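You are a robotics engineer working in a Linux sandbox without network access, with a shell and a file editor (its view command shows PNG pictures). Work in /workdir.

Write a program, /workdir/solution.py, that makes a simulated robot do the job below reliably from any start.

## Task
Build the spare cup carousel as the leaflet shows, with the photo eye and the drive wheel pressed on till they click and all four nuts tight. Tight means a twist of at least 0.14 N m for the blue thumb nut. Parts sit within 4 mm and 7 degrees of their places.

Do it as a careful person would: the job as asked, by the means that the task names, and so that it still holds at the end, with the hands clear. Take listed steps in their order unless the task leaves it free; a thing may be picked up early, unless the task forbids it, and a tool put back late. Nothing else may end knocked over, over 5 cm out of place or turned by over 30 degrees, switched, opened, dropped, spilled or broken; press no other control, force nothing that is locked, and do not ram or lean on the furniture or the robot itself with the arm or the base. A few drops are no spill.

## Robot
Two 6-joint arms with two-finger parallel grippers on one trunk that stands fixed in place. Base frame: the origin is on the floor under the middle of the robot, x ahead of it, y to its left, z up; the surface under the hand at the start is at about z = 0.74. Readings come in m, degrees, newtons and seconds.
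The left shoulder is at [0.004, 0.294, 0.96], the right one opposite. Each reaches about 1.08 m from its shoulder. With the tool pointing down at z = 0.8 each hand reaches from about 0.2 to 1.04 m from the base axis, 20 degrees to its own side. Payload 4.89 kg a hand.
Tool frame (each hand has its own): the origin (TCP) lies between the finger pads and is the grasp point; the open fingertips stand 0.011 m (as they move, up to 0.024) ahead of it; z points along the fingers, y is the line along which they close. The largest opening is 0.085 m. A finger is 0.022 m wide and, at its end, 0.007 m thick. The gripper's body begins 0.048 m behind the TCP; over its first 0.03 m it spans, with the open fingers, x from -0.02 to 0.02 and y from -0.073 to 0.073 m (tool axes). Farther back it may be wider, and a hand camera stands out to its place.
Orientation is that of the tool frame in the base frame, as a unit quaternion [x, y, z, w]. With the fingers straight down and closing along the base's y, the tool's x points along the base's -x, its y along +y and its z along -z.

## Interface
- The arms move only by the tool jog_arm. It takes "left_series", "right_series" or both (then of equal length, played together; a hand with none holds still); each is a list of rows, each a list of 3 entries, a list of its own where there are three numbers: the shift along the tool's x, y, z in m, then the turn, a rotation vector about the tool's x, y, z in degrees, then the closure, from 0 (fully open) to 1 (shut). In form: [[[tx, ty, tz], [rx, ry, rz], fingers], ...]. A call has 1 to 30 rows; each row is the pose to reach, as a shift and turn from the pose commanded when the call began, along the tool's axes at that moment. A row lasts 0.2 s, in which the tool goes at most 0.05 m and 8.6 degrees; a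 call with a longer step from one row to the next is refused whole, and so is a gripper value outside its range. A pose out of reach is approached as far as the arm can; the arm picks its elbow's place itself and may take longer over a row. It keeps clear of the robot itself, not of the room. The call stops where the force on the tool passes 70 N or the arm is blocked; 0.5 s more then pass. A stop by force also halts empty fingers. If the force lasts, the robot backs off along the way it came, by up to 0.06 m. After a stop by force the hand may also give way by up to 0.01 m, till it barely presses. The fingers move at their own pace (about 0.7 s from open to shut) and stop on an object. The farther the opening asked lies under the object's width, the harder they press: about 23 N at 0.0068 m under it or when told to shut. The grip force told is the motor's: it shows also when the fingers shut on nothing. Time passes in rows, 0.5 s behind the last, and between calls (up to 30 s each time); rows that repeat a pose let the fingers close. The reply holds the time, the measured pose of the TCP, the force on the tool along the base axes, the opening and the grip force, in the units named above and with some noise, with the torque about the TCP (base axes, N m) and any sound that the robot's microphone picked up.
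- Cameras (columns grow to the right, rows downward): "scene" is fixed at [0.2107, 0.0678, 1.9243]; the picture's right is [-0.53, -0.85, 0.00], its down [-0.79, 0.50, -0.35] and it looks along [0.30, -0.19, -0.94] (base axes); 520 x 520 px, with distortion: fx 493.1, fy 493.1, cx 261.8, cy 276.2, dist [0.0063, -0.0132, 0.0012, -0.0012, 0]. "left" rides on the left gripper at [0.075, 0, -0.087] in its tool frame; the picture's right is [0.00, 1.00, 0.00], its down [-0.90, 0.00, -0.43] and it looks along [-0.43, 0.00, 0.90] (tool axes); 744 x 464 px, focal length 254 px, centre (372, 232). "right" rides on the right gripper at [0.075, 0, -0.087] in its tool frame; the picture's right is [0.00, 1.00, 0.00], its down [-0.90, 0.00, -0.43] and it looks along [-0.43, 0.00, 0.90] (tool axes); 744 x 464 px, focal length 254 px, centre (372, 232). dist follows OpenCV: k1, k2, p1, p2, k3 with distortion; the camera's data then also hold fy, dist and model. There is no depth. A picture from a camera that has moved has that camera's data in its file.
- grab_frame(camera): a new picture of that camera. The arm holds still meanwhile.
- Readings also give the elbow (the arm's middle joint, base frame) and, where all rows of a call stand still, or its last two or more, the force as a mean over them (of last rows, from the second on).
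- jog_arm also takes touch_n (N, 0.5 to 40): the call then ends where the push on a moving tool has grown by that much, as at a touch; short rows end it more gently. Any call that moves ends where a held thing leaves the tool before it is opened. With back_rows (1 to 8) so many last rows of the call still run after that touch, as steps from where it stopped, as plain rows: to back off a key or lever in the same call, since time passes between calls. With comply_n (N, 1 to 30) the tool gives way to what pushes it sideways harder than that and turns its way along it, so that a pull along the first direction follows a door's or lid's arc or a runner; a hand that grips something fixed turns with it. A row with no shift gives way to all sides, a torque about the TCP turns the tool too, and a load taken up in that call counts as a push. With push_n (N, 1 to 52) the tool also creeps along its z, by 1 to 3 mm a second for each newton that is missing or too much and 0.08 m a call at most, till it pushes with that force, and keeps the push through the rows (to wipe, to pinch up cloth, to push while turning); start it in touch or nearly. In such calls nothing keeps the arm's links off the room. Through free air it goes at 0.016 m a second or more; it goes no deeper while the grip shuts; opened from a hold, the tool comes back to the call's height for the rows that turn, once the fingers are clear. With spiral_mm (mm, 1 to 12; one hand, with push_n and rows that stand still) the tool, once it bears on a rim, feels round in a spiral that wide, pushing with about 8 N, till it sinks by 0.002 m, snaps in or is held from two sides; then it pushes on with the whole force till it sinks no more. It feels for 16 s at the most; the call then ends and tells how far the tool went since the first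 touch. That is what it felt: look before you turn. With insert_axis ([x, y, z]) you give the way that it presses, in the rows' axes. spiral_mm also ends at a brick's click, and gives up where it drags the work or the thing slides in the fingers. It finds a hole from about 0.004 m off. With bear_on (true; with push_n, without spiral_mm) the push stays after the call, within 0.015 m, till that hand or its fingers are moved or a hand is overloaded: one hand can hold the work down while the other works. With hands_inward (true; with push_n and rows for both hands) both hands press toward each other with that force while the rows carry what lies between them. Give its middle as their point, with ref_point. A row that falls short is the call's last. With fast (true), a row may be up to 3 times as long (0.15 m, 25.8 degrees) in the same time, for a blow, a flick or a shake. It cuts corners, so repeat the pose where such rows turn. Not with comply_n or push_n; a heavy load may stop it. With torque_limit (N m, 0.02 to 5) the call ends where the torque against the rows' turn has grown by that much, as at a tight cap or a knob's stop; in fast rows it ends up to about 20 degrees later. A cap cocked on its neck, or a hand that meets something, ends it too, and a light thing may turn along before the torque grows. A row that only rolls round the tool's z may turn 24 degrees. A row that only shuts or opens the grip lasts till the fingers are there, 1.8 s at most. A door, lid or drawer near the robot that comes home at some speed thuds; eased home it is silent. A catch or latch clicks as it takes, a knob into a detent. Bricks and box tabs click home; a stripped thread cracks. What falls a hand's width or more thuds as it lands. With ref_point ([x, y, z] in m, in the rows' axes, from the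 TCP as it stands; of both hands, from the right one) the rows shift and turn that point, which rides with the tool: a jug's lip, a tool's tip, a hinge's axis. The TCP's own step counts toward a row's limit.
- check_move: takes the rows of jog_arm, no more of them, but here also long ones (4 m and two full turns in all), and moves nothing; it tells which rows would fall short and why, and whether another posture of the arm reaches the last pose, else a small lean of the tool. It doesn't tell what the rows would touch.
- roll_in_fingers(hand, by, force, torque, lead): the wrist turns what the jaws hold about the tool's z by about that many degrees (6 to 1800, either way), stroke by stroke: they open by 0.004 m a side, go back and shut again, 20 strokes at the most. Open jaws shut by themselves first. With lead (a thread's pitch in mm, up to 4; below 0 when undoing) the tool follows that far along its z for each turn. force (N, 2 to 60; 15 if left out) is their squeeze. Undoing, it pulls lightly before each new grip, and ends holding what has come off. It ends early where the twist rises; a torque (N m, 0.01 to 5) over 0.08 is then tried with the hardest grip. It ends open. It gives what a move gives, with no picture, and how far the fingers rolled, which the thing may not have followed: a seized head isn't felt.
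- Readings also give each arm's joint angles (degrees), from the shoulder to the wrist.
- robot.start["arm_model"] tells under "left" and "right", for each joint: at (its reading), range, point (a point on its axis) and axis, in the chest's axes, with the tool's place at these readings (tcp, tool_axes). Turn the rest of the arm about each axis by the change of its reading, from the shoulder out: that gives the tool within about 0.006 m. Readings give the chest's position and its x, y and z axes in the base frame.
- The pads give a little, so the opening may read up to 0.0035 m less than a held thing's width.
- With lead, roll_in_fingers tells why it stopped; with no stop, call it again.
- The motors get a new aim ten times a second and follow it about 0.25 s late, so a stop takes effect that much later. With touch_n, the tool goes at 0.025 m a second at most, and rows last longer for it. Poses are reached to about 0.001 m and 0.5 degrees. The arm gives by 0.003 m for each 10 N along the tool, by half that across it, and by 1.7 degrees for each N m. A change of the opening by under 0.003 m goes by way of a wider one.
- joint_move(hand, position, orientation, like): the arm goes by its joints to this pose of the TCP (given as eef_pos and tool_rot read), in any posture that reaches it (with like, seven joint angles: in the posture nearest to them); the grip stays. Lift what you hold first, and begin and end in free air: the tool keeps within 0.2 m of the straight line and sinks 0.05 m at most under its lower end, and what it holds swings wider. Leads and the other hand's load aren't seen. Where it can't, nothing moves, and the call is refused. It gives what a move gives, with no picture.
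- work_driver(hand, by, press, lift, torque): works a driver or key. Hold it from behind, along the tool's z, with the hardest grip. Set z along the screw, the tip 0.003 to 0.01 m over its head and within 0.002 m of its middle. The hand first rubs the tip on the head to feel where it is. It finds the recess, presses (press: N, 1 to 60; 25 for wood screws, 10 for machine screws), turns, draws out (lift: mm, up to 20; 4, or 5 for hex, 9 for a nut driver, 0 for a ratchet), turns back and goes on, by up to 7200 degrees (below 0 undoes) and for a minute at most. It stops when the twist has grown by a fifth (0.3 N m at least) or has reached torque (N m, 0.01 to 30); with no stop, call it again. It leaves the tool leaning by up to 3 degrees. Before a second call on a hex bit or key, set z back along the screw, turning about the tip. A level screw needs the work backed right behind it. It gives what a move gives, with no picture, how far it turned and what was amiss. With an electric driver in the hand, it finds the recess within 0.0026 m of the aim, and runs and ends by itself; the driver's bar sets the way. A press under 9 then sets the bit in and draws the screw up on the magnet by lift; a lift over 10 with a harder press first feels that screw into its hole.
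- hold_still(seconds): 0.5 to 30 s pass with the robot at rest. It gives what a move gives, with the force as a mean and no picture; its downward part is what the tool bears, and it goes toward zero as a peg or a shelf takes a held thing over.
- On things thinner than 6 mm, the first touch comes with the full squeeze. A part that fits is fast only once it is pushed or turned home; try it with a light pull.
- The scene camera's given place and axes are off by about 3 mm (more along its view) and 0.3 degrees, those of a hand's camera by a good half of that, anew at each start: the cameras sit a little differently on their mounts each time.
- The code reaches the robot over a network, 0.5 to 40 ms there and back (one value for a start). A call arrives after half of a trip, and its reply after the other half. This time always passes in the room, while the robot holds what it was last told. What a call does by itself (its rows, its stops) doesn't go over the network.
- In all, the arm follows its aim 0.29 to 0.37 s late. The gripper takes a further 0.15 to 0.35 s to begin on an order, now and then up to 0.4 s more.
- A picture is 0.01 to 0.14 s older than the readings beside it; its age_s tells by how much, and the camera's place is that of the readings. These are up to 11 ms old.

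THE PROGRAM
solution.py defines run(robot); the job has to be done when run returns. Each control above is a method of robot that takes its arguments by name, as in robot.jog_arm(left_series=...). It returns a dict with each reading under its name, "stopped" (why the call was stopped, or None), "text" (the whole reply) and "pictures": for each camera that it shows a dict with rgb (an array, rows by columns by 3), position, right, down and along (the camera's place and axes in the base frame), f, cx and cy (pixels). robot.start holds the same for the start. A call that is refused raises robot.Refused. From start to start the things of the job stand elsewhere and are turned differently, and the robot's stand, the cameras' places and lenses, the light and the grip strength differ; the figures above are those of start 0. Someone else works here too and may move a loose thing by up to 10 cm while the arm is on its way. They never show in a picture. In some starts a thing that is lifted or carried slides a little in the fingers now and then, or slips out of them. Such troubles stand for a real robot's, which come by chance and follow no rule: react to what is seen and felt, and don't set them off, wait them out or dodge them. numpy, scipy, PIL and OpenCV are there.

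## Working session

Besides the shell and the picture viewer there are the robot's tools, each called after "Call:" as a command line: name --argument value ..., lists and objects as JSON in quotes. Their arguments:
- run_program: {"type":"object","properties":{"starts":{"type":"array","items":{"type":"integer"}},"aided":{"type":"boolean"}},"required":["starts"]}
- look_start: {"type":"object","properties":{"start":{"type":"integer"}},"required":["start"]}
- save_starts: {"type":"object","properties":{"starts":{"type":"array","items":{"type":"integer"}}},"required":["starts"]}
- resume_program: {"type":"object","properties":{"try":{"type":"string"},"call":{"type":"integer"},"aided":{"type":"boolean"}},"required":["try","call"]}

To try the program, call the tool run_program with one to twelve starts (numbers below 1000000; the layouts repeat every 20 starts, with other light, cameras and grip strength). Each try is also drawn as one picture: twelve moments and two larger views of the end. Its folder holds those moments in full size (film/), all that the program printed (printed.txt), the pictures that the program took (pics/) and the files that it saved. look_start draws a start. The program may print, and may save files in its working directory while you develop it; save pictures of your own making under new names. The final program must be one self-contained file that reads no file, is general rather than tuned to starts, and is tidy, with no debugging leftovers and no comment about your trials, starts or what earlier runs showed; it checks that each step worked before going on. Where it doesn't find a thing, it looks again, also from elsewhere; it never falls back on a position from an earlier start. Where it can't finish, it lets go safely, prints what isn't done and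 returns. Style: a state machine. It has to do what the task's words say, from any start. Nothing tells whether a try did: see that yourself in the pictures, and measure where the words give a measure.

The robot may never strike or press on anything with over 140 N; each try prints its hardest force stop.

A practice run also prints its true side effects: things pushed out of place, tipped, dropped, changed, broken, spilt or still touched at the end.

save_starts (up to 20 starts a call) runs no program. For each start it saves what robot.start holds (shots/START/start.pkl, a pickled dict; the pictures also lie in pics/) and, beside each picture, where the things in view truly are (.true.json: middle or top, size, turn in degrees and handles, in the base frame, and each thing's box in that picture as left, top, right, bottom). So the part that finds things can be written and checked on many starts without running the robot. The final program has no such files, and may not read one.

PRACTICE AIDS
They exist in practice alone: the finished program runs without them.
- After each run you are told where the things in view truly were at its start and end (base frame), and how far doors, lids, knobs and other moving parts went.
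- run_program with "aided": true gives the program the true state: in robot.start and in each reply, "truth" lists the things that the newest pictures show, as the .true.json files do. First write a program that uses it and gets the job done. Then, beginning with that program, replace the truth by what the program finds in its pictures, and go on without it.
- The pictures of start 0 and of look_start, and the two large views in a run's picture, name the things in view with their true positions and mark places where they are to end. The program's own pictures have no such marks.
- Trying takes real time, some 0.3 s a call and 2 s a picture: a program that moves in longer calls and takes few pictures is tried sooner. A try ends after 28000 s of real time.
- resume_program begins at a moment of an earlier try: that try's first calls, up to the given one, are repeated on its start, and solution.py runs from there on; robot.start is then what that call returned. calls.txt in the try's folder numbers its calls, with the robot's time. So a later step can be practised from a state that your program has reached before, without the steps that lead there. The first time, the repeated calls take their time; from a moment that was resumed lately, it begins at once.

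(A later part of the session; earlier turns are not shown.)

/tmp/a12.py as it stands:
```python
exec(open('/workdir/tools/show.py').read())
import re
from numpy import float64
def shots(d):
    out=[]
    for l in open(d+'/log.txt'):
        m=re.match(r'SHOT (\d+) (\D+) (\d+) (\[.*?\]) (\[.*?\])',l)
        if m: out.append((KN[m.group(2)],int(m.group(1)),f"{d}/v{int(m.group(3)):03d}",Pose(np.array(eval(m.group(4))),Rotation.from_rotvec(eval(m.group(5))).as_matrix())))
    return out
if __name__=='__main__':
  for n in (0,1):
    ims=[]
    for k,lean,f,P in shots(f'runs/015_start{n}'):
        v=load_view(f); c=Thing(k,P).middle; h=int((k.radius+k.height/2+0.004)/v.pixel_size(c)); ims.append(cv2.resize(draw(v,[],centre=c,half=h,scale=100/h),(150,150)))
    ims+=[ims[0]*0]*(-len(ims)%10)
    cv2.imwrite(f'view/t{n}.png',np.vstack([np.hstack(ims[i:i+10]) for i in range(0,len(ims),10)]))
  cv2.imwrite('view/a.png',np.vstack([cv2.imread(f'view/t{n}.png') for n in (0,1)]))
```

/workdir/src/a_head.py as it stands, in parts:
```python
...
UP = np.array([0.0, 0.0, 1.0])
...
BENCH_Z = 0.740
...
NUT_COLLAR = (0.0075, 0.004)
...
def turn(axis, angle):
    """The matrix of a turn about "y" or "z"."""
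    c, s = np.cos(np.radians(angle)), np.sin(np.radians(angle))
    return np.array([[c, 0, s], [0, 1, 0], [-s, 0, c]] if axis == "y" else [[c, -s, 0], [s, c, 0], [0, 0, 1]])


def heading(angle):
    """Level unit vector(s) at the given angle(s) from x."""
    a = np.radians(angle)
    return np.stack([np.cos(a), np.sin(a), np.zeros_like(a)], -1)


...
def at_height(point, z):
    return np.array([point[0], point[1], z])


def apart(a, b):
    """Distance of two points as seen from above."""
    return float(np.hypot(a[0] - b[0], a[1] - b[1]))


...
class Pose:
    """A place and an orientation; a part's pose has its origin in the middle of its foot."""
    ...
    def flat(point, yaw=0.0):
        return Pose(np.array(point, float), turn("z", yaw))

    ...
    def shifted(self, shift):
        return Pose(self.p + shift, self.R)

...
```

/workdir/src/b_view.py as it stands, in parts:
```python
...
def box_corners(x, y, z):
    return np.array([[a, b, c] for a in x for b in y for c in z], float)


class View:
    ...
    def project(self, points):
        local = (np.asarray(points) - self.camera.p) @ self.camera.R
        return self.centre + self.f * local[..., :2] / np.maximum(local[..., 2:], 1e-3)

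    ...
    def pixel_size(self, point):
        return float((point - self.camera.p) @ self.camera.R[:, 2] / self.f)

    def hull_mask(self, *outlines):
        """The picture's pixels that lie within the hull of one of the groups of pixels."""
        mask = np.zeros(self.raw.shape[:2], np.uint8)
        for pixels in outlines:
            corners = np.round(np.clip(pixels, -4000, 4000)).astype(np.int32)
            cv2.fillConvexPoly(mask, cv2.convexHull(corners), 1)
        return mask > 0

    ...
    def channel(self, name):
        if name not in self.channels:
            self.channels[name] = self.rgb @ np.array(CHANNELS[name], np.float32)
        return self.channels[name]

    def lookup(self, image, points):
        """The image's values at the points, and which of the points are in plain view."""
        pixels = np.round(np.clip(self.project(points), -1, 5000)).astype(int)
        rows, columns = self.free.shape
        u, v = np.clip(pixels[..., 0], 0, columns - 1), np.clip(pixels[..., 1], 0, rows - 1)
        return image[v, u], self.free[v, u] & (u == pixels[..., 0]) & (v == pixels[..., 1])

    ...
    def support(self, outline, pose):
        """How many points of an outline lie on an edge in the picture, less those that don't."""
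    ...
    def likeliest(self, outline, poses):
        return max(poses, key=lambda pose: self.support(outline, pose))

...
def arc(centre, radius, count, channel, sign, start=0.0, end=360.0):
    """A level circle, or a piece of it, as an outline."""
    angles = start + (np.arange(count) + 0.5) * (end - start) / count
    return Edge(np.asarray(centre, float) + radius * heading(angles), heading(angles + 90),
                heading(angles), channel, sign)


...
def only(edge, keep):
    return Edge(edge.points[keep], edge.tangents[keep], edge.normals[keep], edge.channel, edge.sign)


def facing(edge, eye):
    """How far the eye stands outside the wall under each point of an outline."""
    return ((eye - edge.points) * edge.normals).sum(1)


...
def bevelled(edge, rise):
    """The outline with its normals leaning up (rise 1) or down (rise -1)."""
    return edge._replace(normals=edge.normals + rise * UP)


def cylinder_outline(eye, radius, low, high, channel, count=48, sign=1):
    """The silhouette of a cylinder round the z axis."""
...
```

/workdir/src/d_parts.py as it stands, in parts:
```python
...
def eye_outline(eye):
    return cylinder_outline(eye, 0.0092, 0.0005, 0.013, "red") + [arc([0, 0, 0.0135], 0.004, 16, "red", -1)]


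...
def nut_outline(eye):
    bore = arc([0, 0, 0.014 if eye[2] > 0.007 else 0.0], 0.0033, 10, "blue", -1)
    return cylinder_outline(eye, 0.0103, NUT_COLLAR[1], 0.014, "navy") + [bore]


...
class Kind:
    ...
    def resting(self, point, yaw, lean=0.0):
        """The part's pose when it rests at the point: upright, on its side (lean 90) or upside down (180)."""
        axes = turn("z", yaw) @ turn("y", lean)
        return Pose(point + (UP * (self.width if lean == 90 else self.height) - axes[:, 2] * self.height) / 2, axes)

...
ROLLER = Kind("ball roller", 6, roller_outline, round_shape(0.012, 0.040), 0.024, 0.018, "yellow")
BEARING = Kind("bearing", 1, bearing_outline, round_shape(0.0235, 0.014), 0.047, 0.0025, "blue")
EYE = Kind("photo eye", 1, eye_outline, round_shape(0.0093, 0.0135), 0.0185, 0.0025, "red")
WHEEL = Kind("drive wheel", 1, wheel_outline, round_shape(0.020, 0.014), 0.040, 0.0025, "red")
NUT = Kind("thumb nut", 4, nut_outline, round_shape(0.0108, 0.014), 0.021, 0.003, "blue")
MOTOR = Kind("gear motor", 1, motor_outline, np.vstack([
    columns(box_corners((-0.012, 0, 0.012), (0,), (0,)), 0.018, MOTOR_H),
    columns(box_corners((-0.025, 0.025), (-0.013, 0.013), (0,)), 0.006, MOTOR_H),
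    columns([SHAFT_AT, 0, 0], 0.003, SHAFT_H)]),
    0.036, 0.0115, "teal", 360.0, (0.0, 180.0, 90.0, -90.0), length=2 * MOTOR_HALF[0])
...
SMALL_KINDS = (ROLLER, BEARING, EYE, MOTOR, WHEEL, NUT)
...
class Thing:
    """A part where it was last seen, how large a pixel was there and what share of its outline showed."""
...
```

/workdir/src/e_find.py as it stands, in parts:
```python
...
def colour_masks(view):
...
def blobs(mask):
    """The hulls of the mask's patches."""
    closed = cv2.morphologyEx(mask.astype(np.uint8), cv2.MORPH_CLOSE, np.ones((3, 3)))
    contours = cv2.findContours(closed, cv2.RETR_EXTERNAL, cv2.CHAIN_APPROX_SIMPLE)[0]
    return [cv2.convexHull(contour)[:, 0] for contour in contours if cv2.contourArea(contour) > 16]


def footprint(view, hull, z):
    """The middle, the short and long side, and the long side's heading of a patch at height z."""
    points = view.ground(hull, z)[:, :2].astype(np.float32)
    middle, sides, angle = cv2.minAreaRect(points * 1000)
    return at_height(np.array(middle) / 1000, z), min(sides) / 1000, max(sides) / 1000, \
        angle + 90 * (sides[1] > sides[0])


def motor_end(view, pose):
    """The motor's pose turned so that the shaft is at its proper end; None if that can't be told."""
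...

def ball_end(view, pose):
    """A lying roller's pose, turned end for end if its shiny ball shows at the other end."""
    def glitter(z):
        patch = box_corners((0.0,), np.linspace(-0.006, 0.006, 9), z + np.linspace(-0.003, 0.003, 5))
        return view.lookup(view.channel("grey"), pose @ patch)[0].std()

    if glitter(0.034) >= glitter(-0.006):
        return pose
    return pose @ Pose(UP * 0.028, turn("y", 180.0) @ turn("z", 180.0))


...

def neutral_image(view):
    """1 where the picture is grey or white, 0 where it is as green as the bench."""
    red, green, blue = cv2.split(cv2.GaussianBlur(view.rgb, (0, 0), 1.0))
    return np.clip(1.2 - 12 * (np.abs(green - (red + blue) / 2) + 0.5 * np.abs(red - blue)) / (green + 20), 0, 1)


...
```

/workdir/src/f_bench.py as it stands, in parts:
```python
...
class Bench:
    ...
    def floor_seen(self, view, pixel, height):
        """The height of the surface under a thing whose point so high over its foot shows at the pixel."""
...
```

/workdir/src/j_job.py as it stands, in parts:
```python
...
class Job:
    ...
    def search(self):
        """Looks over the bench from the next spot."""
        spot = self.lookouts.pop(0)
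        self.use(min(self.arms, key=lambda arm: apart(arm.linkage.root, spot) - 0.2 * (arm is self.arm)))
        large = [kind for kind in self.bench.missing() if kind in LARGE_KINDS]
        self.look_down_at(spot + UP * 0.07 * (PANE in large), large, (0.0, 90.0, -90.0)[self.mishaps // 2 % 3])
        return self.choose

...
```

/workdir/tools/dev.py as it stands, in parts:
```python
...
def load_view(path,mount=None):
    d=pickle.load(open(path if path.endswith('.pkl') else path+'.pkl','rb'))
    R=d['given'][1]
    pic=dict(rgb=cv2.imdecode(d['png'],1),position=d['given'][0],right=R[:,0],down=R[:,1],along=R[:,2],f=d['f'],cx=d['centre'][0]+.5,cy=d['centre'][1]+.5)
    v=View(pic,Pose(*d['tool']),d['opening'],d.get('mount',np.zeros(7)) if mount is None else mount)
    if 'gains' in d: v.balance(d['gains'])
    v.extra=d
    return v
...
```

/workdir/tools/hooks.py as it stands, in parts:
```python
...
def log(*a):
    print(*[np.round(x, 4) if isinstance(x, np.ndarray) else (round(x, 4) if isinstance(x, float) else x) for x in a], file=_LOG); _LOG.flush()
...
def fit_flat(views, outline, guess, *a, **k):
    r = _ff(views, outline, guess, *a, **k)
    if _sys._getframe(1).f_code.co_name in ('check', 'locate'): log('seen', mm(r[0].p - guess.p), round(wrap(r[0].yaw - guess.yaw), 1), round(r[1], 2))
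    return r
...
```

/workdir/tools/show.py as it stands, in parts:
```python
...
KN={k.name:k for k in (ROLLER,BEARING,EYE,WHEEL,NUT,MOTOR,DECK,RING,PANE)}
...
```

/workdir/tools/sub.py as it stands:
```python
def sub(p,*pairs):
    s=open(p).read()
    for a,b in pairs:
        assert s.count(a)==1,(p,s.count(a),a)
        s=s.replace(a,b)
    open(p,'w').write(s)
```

View /workdir/view/a.png

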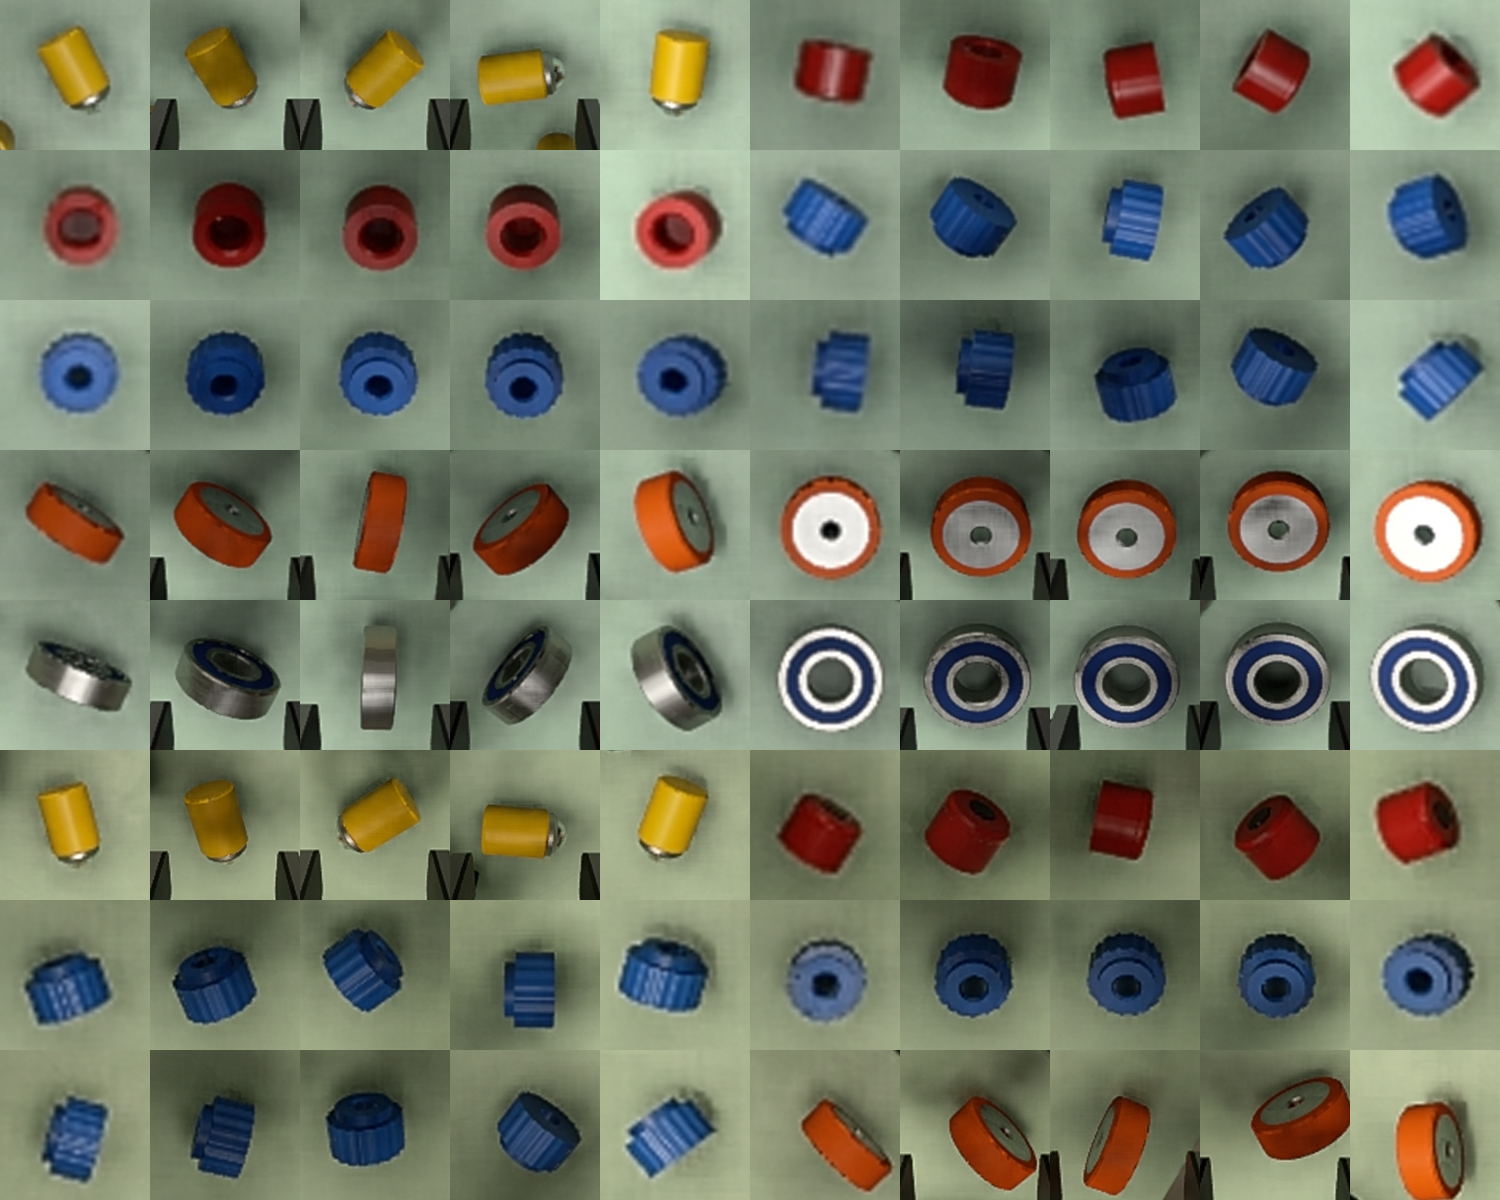

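```bash
cd /workdir && python3 - <<'E'
exec(open('tools/sub.py').read())
sub('src/d_parts.py',
('''    return cylinder_outline(eye, 0.0092, 0.0005, 0.013, "red") + [arc([0, 0, 0.0135], 0.004, 16, "red", -1)]
''','''    edges = cylinder_outline(eye, 0.0092, 0.0005, 0.013, "red")
    if eye[2] > 0.0135:
        edges.append(arc([0, 0, 0.0135], 0.004, 20, "red", -1))
    if eye[2] < 0:
        edges.append(arc([0, 0, 0], 0.0056, 20, "red", -1))
    return edges
'''),
('''    bore = arc([0, 0, 0.014 if eye[2] > 0.007 else 0.0], 0.0033, 10, "blue", -1)
    return cylinder_outline(eye, 0.0103, NUT_COLLAR[1], 0.014, "navy") + [bore]
''','''    radius, height = NUT_COLLAR
    edges = cylinder_outline(eye, 0.0103, height, 0.014, "navy")
    if eye[2] > 0.014:
        return edges + [arc([0, 0, 0.014], 0.0033, 10, "blue", -1)]
    collar = arc([0, 0, 0], radius, 32, "blue", 1)
    collar = only(collar, facing(collar, eye) > 0)
    if eye[2] > 0:
        return edges + [bevelled(collar, -1)]
    return edges + [collar, arc([0, 0, 0], 0.0033, 10, "blue", -1)]
'''))
s=open('src/e_find.py').read()
a=s.index('def ball_end'); b=s.index('def neutral_image')
s=s[:a]+'''def ball_shows(view, pose):
    """How much it glitters where a roller with this pose has its ball."""
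    patch = box_corners((0.0,), np.linspace(-0.006, 0.006, 9), np.linspace(0.031, 0.037, 5))
    return view.lookup(view.channel("grey"), pose @ patch)[0].std()


def fit_small(view, kind, guess):
    """A small part near the guess, or None."""
    shifts = box_corners(*[np.arange(-2, 3) * 2.5 * view.pixel_size(guess.p)] * 2, (0.0,))
    guess = view.likeliest(kind.outline, [guess.shifted(shift) for shift in shifts])
    turnable = kind.period > 0 or 45 < guess.lean < 135
    pose, share = fit_flat([view], kind.outline, guess, turnable, reaches=(5, 2.5, 1.5), least=5)
    if kind is MOTOR and share > 0.45:
        pose = motor_end(view, pose)
    return Thing(kind, pose, view.pixel_size(pose.p), share) if pose and share > 0.45 else None


def fit_tumbled(view, kind, foot):
    """A small part that may lie on its side or upside down near this point of the surface, or None."""
    body = {ROLLER: 0.014, NUT: 0.009}.get(kind, kind.height / 2)
    lying = [kind.resting(foot + (kind.height / 2 - body) * heading(yaw), yaw, 90.0) for yaw in np.arange(0.0, 360, 15)]
    lying.sort(key=lambda pose: -view.support(kind.outline, pose))
    things = [thing for thing in (fit_small(view, kind, guess) for guess in [Pose(foot)] + lying[:4]) if thing]
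    thing = max(things, key=lambda thing: thing.share + 0.1 * (thing.lean == 0), default=None)
    if not thing or kind is WHEEL or (kind is ROLLER and not thing.lean):
        return thing
    flipped = thing.pose @ Pose(UP * (2 * body if thing.lean else kind.height), turn("y", 180.0))
    ends = [end for end in (thing, fit_small(view, kind, flipped)) if end]
    if kind is ROLLER:
        return max(ends, key=lambda end: ball_shows(view, end.pose))
    return max(ends, key=lambda end: view.support(kind.outline, end.pose) + 2.0 * (end.lean == 0))


def spot_small(view, masks, floor_seen, upset):
    """The small parts in a picture.  floor_seen tells the height that one rests at; the upset kinds may have fallen."""
    found = []
    for kind in SMALL_KINDS:
        middle = {ROLLER: 0.014, BEARING: 0.014, MOTOR: 0.010}.get(kind, 0.007)
        size = 0.039 if kind is BEARING else kind.width
        tumbles = kind in upset and kind in (ROLLER, EYE, NUT)
        for hull in blobs(masks[kind.colour]):
            floor = floor_seen(view, (hull.min(0) + hull.max(0)) / 2, middle)
            if floor is None:
                continue
            centre, short, long, angle = footprint(view, hull, floor + middle)
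            slant = apart(centre, view.camera.p) / (view.camera.p[2] - centre[2])
            slack = 0.02 * slant * (kind is MOTOR) + 0.008 * tumbles
            least = 0.3 * size if kind is ROLLER else 0.75 * size - 0.005 * tumbles
            if (slant > 1.6 or not least < short < 1.3 * size + slack
                    or not 0.75 * size < long < 2.5 * kind.radius + slant * kind.height + 0.012 * tumbles):
                continue
            foot = at_height(centre, floor)
            found.append(fit_tumbled(view, kind, foot) if tumbles
                         else fit_small(view, kind, Pose.flat(foot, angle * (kind is MOTOR))))
    return [thing for thing in found if thing]


'''+s[b:]
open('src/e_find.py','w').write(s)
E
cat > /tmp/a13.py <<'E'
__name__='x'
exec(open('/tmp/a12.py').read())
def see(v,k,c):
    masks=colour_masks(v); near=v.hull_mask(v.project(c+box_corners(*[(-0.035,0.035)]*2,(0,))))
    masks={n:m&near&(n==k.colour) for n,m in masks.items()}
    T=[t for t in spot_small(v,masks,lambda *a:BENCH_Z,{k}) if t.kind is k and apart(t.middle,c)<0.016]
    return T[0] if T else None
def tag(t,P):
    if not t: return 'NONE'
    a=np.degrees(np.arccos(np.clip(t.pose.R[:,2]@P.R[:,2],-1,1)))
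    return f"{'ok' if a<30 else 'END' if a>150 else 'BAD'}{t.share:.2f}"
t0=time.time()
if 'l' in sys.argv[1]:
  for n in (0,1):
    S=[s for s in shots(f'runs/015_start{n}') if s[0] in (ROLLER,EYE,NUT)]
    for i in range(0,len(S),5):
        print(n,S[i][0].name,S[i][1],*[tag(see(load_view(f),k,Thing(k,P).middle),P) for k,lean,f,P in S[i:i+5]])
  for d,ns,c in (('24',(145,148),(.535,-.115)),('39',(143,146,),(.673,-.256))):
    P=EYE.resting(np.array([*c,BENCH_Z]),0,180); print(d,*[tag(see(load_view(f'runs/014_start{d}/v{n}'),EYE,Thing(EYE,P).middle),P) for n in ns])
if 'u' in sys.argv[1]:
  for d in sorted(glob.glob('runs/01[34]_*')):
    L=open(d+'/log.txt').read().split('\n'); out={}; seen_eye=0
    for i,l in enumerate(L):
        m=re.search(r'plan .* from \[\s*(\S+)\s+(\S+)\s+(\S+?)\s*\]',l)
        if m: src=np.array(list(map(float,m.groups())))/1000
        m=re.search(r'#(\d+) PIC',l); st=[x for x in L[max(0,i-8):i] if x.startswith('--')]
        if m and st and st[-1].startswith('-- approach'):
            k=KN[' '.join(st[-1].split()[2:-1])]
            if k is EYE: seen_eye+=1
            if k in (ROLLER,NUT) or (k is EYE and seen_eye==1): out.setdefault(k.name,[]).append(tag(see(load_view(d+f'/v{int(m.group(1)):03d}'),k,src+UP*k.height/2),Pose(src)).replace('ok0',''))
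    print(d[5:],*[k.split()[1]+' '+' '.join(x) for k,x in out.items()],sep=' | ')
print(round(time.time()-t0))
E
python3 /tmp/a13.py l > /tmp/o1 & python3 /tmp/a13.py u; wait; cat /tmp/o1
```

```text
013_start1 | roller .97 .94 .97 .91 ok1.00 ok1.00 | eye .96 | nut .76 .71 .76 .75
013_start2 | roller .95 .92 .95 .98 .98 .95 | eye .93 | nut .66 .63 .66 NONE .60
013_start7 | roller .94 .92 ok1.00 .95 ok1.00 .91 .51 | eye .93 | nut .84 .79 .66 .69
013_start8 | roller .94 .94 .95 .95 ok1.00 .97 .55 | eye .94 | nut .74 .82 .65 .63
014_start22 | roller .95 .95 NONE .89 .98 .95 ok1.00 | eye .89 | nut .82 .66 .68 .81 .82
014_start24 | roller .98 .94 ok1.00 .91 ok1.00 .97 | eye .94
014_start34 | roller .95 .98 ok1.00 .94 .94 ok1.00 .98 .91 ok1.00 | eye .64
014_start39 | roller ok1.00 ok1.00 .95 .97 .95 ok1.00 | eye .88
15
0 ball roller 90 ok0.75 ok0.60 ok0.57 ok0.55 ok0.63
0 photo eye 90 BAD0.60 END0.56 END0.81 END0.53 BAD0.56
0 photo eye 180 END0.86 ok0.86 END0.84 ok0.84 END0.70
0 thumb nut 90 BAD0.54 BAD0.47 END0.57 BAD0.49 BAD0.55
0 thumb nut 180 ok0.78 END0.90 ok0.65 ok0.73 END0.96
0 thumb nut 90 END0.66 END0.60 BAD0.49 BAD0.50 ok0.74
1 ball roller 90 ok0.97 ok0.62 ok0.62 ok0.68 ok0.84
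1 photo eye 90 ok0.76 ok0.91 END0.85 ok0.89 BAD0.72
1 thumb nut 90 END0.66 BAD0.47 END0.54 BAD0.46 BAD0.47
1 thumb nut 180 ok0.84 END0.84 END0.87 ok0.73 ok0.88
1 thumb nut 90 END0.65 END0.46 NONE ok0.51 ok0.72
24 END0.82 ok0.84
39 END0.85 END0.68
12
```

```bash
cd /workdir && wc -l src/*.py && cat src/a_head.py src/b_view.py
```

```text
  165 src/a_head.py
  245 src/b_view.py
   50 src/c_base.py
  282 src/d_parts.py
  292 src/e_find.py
  150 src/f_bench.py
  269 src/g_arm.py
   52 src/h_plan.py
  495 src/j_job.py
    5 src/z_run.py
 2005 total
"""Builds the spare cup carousel in the order of its leaflet.

Lengths are in metres and angles in degrees.  Places are in the robot's base frame.
"""
from collections import namedtuple
from contextlib import suppress
from dataclasses import dataclass, field
from functools import lru_cache, partial
from itertools import cycle

import cv2
import numpy as np
from scipy.ndimage import gaussian_filter1d, grey_closing, map_coordinates, maximum_filter1d
from scipy.optimize import least_squares
from scipy.spatial.transform import Rotation

HANDS = ("right", "left")
UP = np.array([0.0, 0.0, 1.0])

# Heights above the floor.
BENCH_Z = 0.740
PLATE_Z = 0.750
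FRAME_Z = 0.760
SEAT_Z = 0.752
SOCKET_Z = 0.766
SHOULDER_Z = 0.7775
SPINDLE_Z = 0.794
PIN_Z = 0.8025
DECK_FOOT_Z = 0.778
RACK_Z = 0.745
RACK_WALL_Z = 0.762

# The base plate; offsets are in its own axes, from the spindle.
PLATE_R = 0.150
SOCKET_CIRCLE = 0.115
SOCKET_R = 0.0164
FRAME_AT = np.array([0.0, -0.0658])
FRAME_HALF = (0.0217, 0.0337)
BENCH_SPAN = ((-0.21, 0.45), (-0.60, 0.60))

# The parts; heights are from a part's foot.
MOTOR_HALF = (0.030, 0.018)
MOTOR_H = 0.020
SHAFT_AT = -0.013
SHAFT_H = 0.034
WHEEL_FOOT_H = 0.024
DECK_R = 0.136
DECK_H = 0.017
BOSS_R = 0.0218
BOSS_H = 0.029
BORE_R = 0.011
STUD_CIRCLE = 0.046
STUD_H = 0.0365
STUD_R = 0.003
RAIL_R = (0.1213, 0.1328)
RAIL_H = 0.0355
POST_H = 0.0365
POST_HALF_T = 0.0015
RING_R = (0.0223, 0.059)
RING_H = 0.012
NUT_COLLAR = (0.0075, 0.004)
PANE_R = 0.126
PANE_HALF_T = 0.002
PANE_HALF_ARC = 28.4
PANE_H = 0.160
LEAFLET_HALF_W = 0.212
LEAFLET_LENGTH = 0.302
LEAFLET_LEAN = 30.0


class Failure(Exception):
    """A step did not work."""


# ---------------------------------------------------------------- geometry

def turn(axis, angle):
    """The matrix of a turn about "y" or "z"."""
    c, s = np.cos(np.radians(angle)), np.sin(np.radians(angle))
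    return np.array([[c, 0, s], [0, 1, 0], [-s, 0, c]] if axis == "y" else [[c, -s, 0], [s, c, 0], [0, 0, 1]])


def heading(angle):
    """Level unit vector(s) at the given angle(s) from x."""
    a = np.radians(angle)
    return np.stack([np.cos(a), np.sin(a), np.zeros_like(a)], -1)


def bearing_of(vector):
    return float(np.degrees(np.arctan2(vector[1], vector[0])))


def wrap(angle, period=360.0):
    return (angle + period / 2) % period - period / 2


def at_height(point, z):
    return np.array([point[0], point[1], z])


def apart(a, b):
    """Distance of two points as seen from above."""
    return float(np.hypot(a[0] - b[0], a[1] - b[1]))


def unit(vector):
    return vector / np.maximum(np.linalg.norm(vector, axis=-1, keepdims=True), 1e-12)


@dataclass
class Pose:
    """A place and an orientation; a part's pose has its origin in the middle of its foot."""
    p: np.ndarray
    R: np.ndarray = field(default_factory=lambda: np.eye(3))

    @staticmethod
    def flat(point, yaw=0.0):
        return Pose(np.array(point, float), turn("z", yaw))

    def __matmul__(self, other):
        if isinstance(other, Pose):
            return Pose(self.p + self.R @ other.p, self.R @ other.R)
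        return self.p + np.asarray(other, float) @ self.R.T

    def inverse(self):
        return Pose(-self.R.T @ self.p, self.R.T)

    def shifted(self, shift):
        return Pose(self.p + shift, self.R)

    def raised(self, height):
        return self.shifted(UP * height)

    @property
    def yaw(self):
        return bearing_of(self.R[:, 0])

    @property
    def lean(self):
        return float(np.degrees(np.arccos(np.clip(self.R[2, 2], -1, 1))))


def angle_between(a, b):
    return float(np.degrees(Rotation.from_matrix(a.R.T @ b.R).magnitude()))


def tool_pose(point, yaw=0.0, tilt=0.0):
    """The tool pointing down, its fingers leaning by tilt towards the heading yaw."""
    return Pose(np.array(point, float), turn("z", yaw) @ turn("y", 180.0 - tilt))


def tool_yaw(pose):
    return wrap(bearing_of(pose.R[:, 1]) - 90.0)


def tool_tilt(pose):
    ahead = pose.R[:, 2] @ heading(tool_yaw(pose))
    return float(np.degrees(np.arctan2(ahead, -pose.R[2, 2])))


def tip_reach(opening):
    """How far the fingertips stand ahead of the TCP."""
    return float(np.interp(opening, [0, 0.021, 0.0426, 0.0595, 0.085],
                           [0.0238, 0.0242, 0.0224, 0.0191, 0.011]))


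# ---------------------------------------------------------------- pictures

BENCH_COLOUR = np.array([144.0, 160.0, 140.0])
CHANNELS = {"grey": (1 / 3, 1 / 3, 1 / 3), "yellow": (1, 0, -1), "blue": (-1, 0, 1), "navy": (-1, 0, 0.4),
            "red": (1, -1, 0), "teal": (-1, 1, 0), "pale": (1.2, -1, 0.8),
            "dark": (-1 / 3, -1 / 3, -1 / 3)}

# Points of an outline with their tangents and outward normals.  The channel falls across the
# outline where sign is 1, rises where it is -1, and may do either where it is 0.
Edge = namedtuple("Edge", "points tangents normals channel sign")


def box_corners(x, y, z):
    return np.array([[a, b, c] for a in x for b in y for c in z], float)


class View:
    """A hand camera's picture, with the error of the camera's mount taken out."""

    def __init__(self, picture, tool, opening, mount):
        self.raw = picture["rgb"]
        self.rgb = self.raw.astype(np.float32)
        self.given = Pose(np.array(picture["position"], float),
                          np.array([picture["right"], picture["down"], picture["along"]], float).T)
        self.given_f = picture["f"]
        self.centre = np.array([picture["cx"], picture["cy"]]) - 0.5
        self.tool = tool
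        self.opening = opening
        self.channels = {}
        self.set_mount(mount)
        self.free = self.clear_of_fingers()

    def set_mount(self, mount):
        self.camera = self.given @ Pose(mount[:3], Rotation.from_rotvec(mount[3:6]).as_matrix())
        self.f = self.given_f * (1 + mount[6])

    def project(self, points):
        local = (np.asarray(points) - self.camera.p) @ self.camera.R
        return self.centre + self.f * local[..., :2] / np.maximum(local[..., 2:], 1e-3)

    def ground(self, pixels, z):
        """The points at height z that the pixels show."""
        xy = (np.asarray(pixels, float) - self.centre) / self.f
        rays = np.concatenate([xy, np.ones_like(xy[..., :1])], -1) @ self.camera.R.T
        return self.camera.p + rays * (z - self.camera.p[2]) / np.minimum(rays[..., 2:], -1e-3)

    def pixel_size(self, point):
        return float((point - self.camera.p) @ self.camera.R[:, 2] / self.f)

    def hull_mask(self, *outlines):
        """The picture's pixels that lie within the hull of one of the groups of pixels."""
        mask = np.zeros(self.raw.shape[:2], np.uint8)
        for pixels in outlines:
            corners = np.round(np.clip(pixels, -4000, 4000)).astype(np.int32)
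            cv2.fillConvexPoly(mask, cv2.convexHull(corners), 1)
        return mask > 0

    def clear_of_fingers(self):
        half, tip = self.opening / 2, tip_reach(self.opening)
        rows, columns = self.raw.shape[:2]
        outlines = [np.array([[0, 0.85], [1, 0.85], [0, 1], [1, 1]]) * [columns, rows]]
        for side in (-1, 1):
            pad = box_corners((-0.011, 0.0105), (side * (half + 0.0003), side * (half + 0.007)),
                              (tip - 0.038, tip))
            back = box_corners((0.009,), (side * (half + 0.013),), (tip - 0.038, tip - 0.012))
            knuckle = box_corners((0.0, 0.0135), (side * (half + 0.002), side * (half + 0.021)),
                                  (tip - 0.055, tip - 0.038))
            pad, back, knuckle = (self.project(self.tool @ box) for box in (pad, back, knuckle))
            inner = knuckle[np.argmin(side * knuckle[:, 0]), 0]
            outer = columns / 2 + side * (0.47 * columns + 1500 * half)
            outlines += [np.vstack([pad, back]),
                         np.vstack([knuckle, [[inner, rows], [outer, rows], [outer, 0.89 * rows]]])]
        return cv2.dilate(self.hull_mask(*outlines).astype(np.uint8), np.ones((5, 5))) == 0

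    def balance(self, gains):
        self.gains = gains
        self.rgb = self.raw.astype(np.float32) * gains.astype(np.float32)
        self.channels = {}

    def channel(self, name):
        if name not in self.channels:
            self.channels[name] = self.rgb @ np.array(CHANNELS[name], np.float32)
        return self.channels[name]

    def lookup(self, image, points):
        """The image's values at the points, and which of the points are in plain view."""
        pixels = np.round(np.clip(self.project(points), -1, 5000)).astype(int)
        rows, columns = self.free.shape
        u, v = np.clip(pixels[..., 0], 0, columns - 1), np.clip(pixels[..., 1], 0, rows - 1)
        return image[v, u], self.free[v, u] & (u == pixels[..., 0]) & (v == pixels[..., 1])

    def from_above(self, image, xs, ys, z):
        """The image laid out on a level grid, and where the grid is in plain view."""
        grid = np.stack(np.broadcast_arrays(xs[:, None], ys[None, :], z), -1)
        pixels = np.clip(self.project(grid), -9, 5000).astype(np.float32)
        laid = cv2.remap(image, pixels, None, cv2.INTER_LINEAR)
        return laid, cv2.remap(self.free.astype(np.uint8), pixels, None, cv2.INTER_NEAREST) > 0

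    def across(self, edge):
        """The pixels of an outline, and the directions in the picture that lead out across it."""
        pixels = self.project(edge.points)
        along = unit(self.project(edge.points + 1e-4 * edge.tangents) - pixels)
        normals = along[:, ::-1] * [1, -1]
        outward = self.project(edge.points + 1e-4 * edge.normals) - pixels
        return pixels, normals * np.where((normals * outward).sum(1) < 0, -1, 1)[:, None]

    def sample(self, channel, pixels):
        return map_coordinates(self.channel(channel), [pixels[..., 1], pixels[..., 0]], order=1, mode="nearest")

    def support(self, outline, pose):
        """How many points of an outline lie on an edge in the picture, less those that don't."""
        total = 0.0
        for edge in outline_at(outline, pose, self.camera.p):
            pixels, normals = self.across(edge)
            fall = self.sample(edge.channel, pixels - normals) - self.sample(edge.channel, pixels + normals)
            fall = fall * edge.sign if edge.sign else np.abs(fall)
            total += (np.tanh(fall / 15) - 0.25) @ self.lookup(self.free, edge.points)[1]
        return total

    def likeliest(self, outline, poses):
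        return max(poses, key=lambda pose: self.support(outline, pose))

    def trace(self, edge, reach, least):
        """Looks across an expected outline for the real one: found, visible, pixels, normals."""
        pixels, normals = self.across(edge)
        steps = np.arange(-reach - 1, reach + 1.01, 0.25)
        values = self.sample(edge.channel, pixels[:, None] + steps[None, :, None] * normals[:, None])
        fall = gaussian_filter1d(values[:, :-4] - values[:, 4:], 1.5, axis=1)
        fall = fall * edge.sign if edge.sign else np.abs(fall)
        peak = fall[:, 1:-1].argmax(1) + 1
        before, top, after = (fall[np.arange(len(peak)), peak + k] for k in (-1, 0, 1))
        fine = np.clip(0.5 * (before - after) / np.minimum(before - 2 * top + after, -1e-6), -1, 1)
        offsets = steps[2:-2][peak] + 0.25 * fine
        visible = self.lookup(self.free, edge.points)[1]
        found = visible & (top > least) & (top >= before) & (top >= after)
        return found, visible, pixels + offsets[:, None] * normals, normals


def arc(centre, radius, count, channel, sign, start=0.0, end=360.0):
    """A level circle, or a piece of it, as an outline."""
    angles = start + (np.arange(count) + 0.5) * (end - start) / count
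    return Edge(np.asarray(centre, float) + radius * heading(angles), heading(angles + 90),
                heading(angles), channel, sign)


def segment(a, b, normal, count, channel, sign):
    a, b = np.array(a, float), np.array(b, float)
    shares = (np.arange(count)[:, None] + 1.0) / (count + 1)
    return Edge(a + shares * (b - a), np.tile(unit(b - a), (count, 1)),
                np.tile(np.asarray(normal, float), (count, 1)), channel, sign)


def only(edge, keep):
    return Edge(edge.points[keep], edge.tangents[keep], edge.normals[keep], edge.channel, edge.sign)


def facing(edge, eye):
    """How far the eye stands outside the wall under each point of an outline."""
    return ((eye - edge.points) * edge.normals).sum(1)


def placed(edge, pose):
    return Edge(pose @ edge.points, edge.tangents @ pose.R.T, edge.normals @ pose.R.T,
                edge.channel, edge.sign)


def outline_at(outline, pose, eye):
    """The outline of something that has this pose within a larger thing."""
    return [placed(edge, pose) for edge in outline(pose.inverse() @ eye)]


def bevelled(edge, rise):
    """The outline with its normals leaning up (rise 1) or down (rise -1)."""
    return edge._replace(normals=edge.normals + rise * UP)


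def cylinder_outline(eye, radius, low, high, channel, count=48, sign=1):
    """The silhouette of a cylinder round the z axis."""
    edges = []
    for z, rise in ((low, -1), (high, 1)):
        rim = arc([0, 0, z], radius, count, channel, sign)
        cap_seen = rise * (eye[2] - z) > 0
        rim = only(rim, (facing(rim, eye) > 0) != cap_seen)
        edges.append(rim if cap_seen else bevelled(rim, rise))
    distance = np.hypot(eye[0], eye[1])
    if distance > 1.5 * radius:
        for side in (-1, 1):
            out = heading(bearing_of(eye) + side * np.degrees(np.arccos(radius / distance)))
            edges.append(segment(radius * out + UP * low, radius * out + UP * high, out,
                                 max(3, int((high - low) / 0.002)), channel, sign))
    return edges


Fit = namedtuple("Fit", "values share")


def fit_outline(views, outline, pose_of, start, spread, reaches=(4, 2.5, 1.5), least=8, adjust=None):
    """Moves a model till its outline lies on the edges in the pictures.

    outline(eye) gives the model's edges as seen from a point in the model's own frame, and
    pose_of(values) the model's pose.  spread tells how far each value may be from its start.
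    adjust(values) may change the views.  The result tells what share of the outline fits.
    """
    start, spread = np.array(start, float), np.array(spread, float)
    values, share = start, 0.0
    for reach in reaches:
        pose, marks, expected = pose_of(values), [], 0
        for view in views:
            parts = []
            for edge in outline(pose.inverse() @ view.camera.p):
                if len(edge.points):
                    found, visible, pixels, normals = view.trace(placed(edge, pose), reach, least)
                    parts.append((edge.points[found], pixels[found], normals[found]))
                    expected += visible.sum()
            marks.append([np.concatenate(column) for column in zip(*parts)])
        if sum(len(points) for points, _, _ in marks) < 8:
            return Fit(values, 0.0)

        def misses(scaled):
            trial = start + scaled * spread
            if adjust:
                adjust(trial)
            moved = pose_of(trial)
            return np.concatenate([((view.project(moved @ points) - pixels) * normals).sum(1)
                                   for view, (points, pixels, normals) in zip(views, marks)])

        def costs(scaled, width=0.2 + 0.15 * reach):
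            errors = misses(scaled) / width
            return np.concatenate([width * np.sign(errors) * np.sqrt(np.log1p(errors ** 2)), 0.4 * scaled])

        scaled = least_squares(costs, (values - start) / spread, max_nfev=30, ftol=1e-5).x
        share = float((np.abs(misses(scaled)) < 0.9).sum() / max(expected, 1))
        values = start + scaled * spread
    return Fit(values, share)


def fit_flat(views, outline, guess, turnable=False, **options):
    """The pose of a thing that rests at a known height, and the share that fits."""
    def pose_of(values):
        return Pose(guess.p + [values[0], values[1], 0], turn("z", values[2] * turnable) @ guess.R)

    fit = fit_outline(views, outline, pose_of, [0, 0, 0], [0.02, 0.02, 20], **options)
    return pose_of(fit.values), fit.share
```

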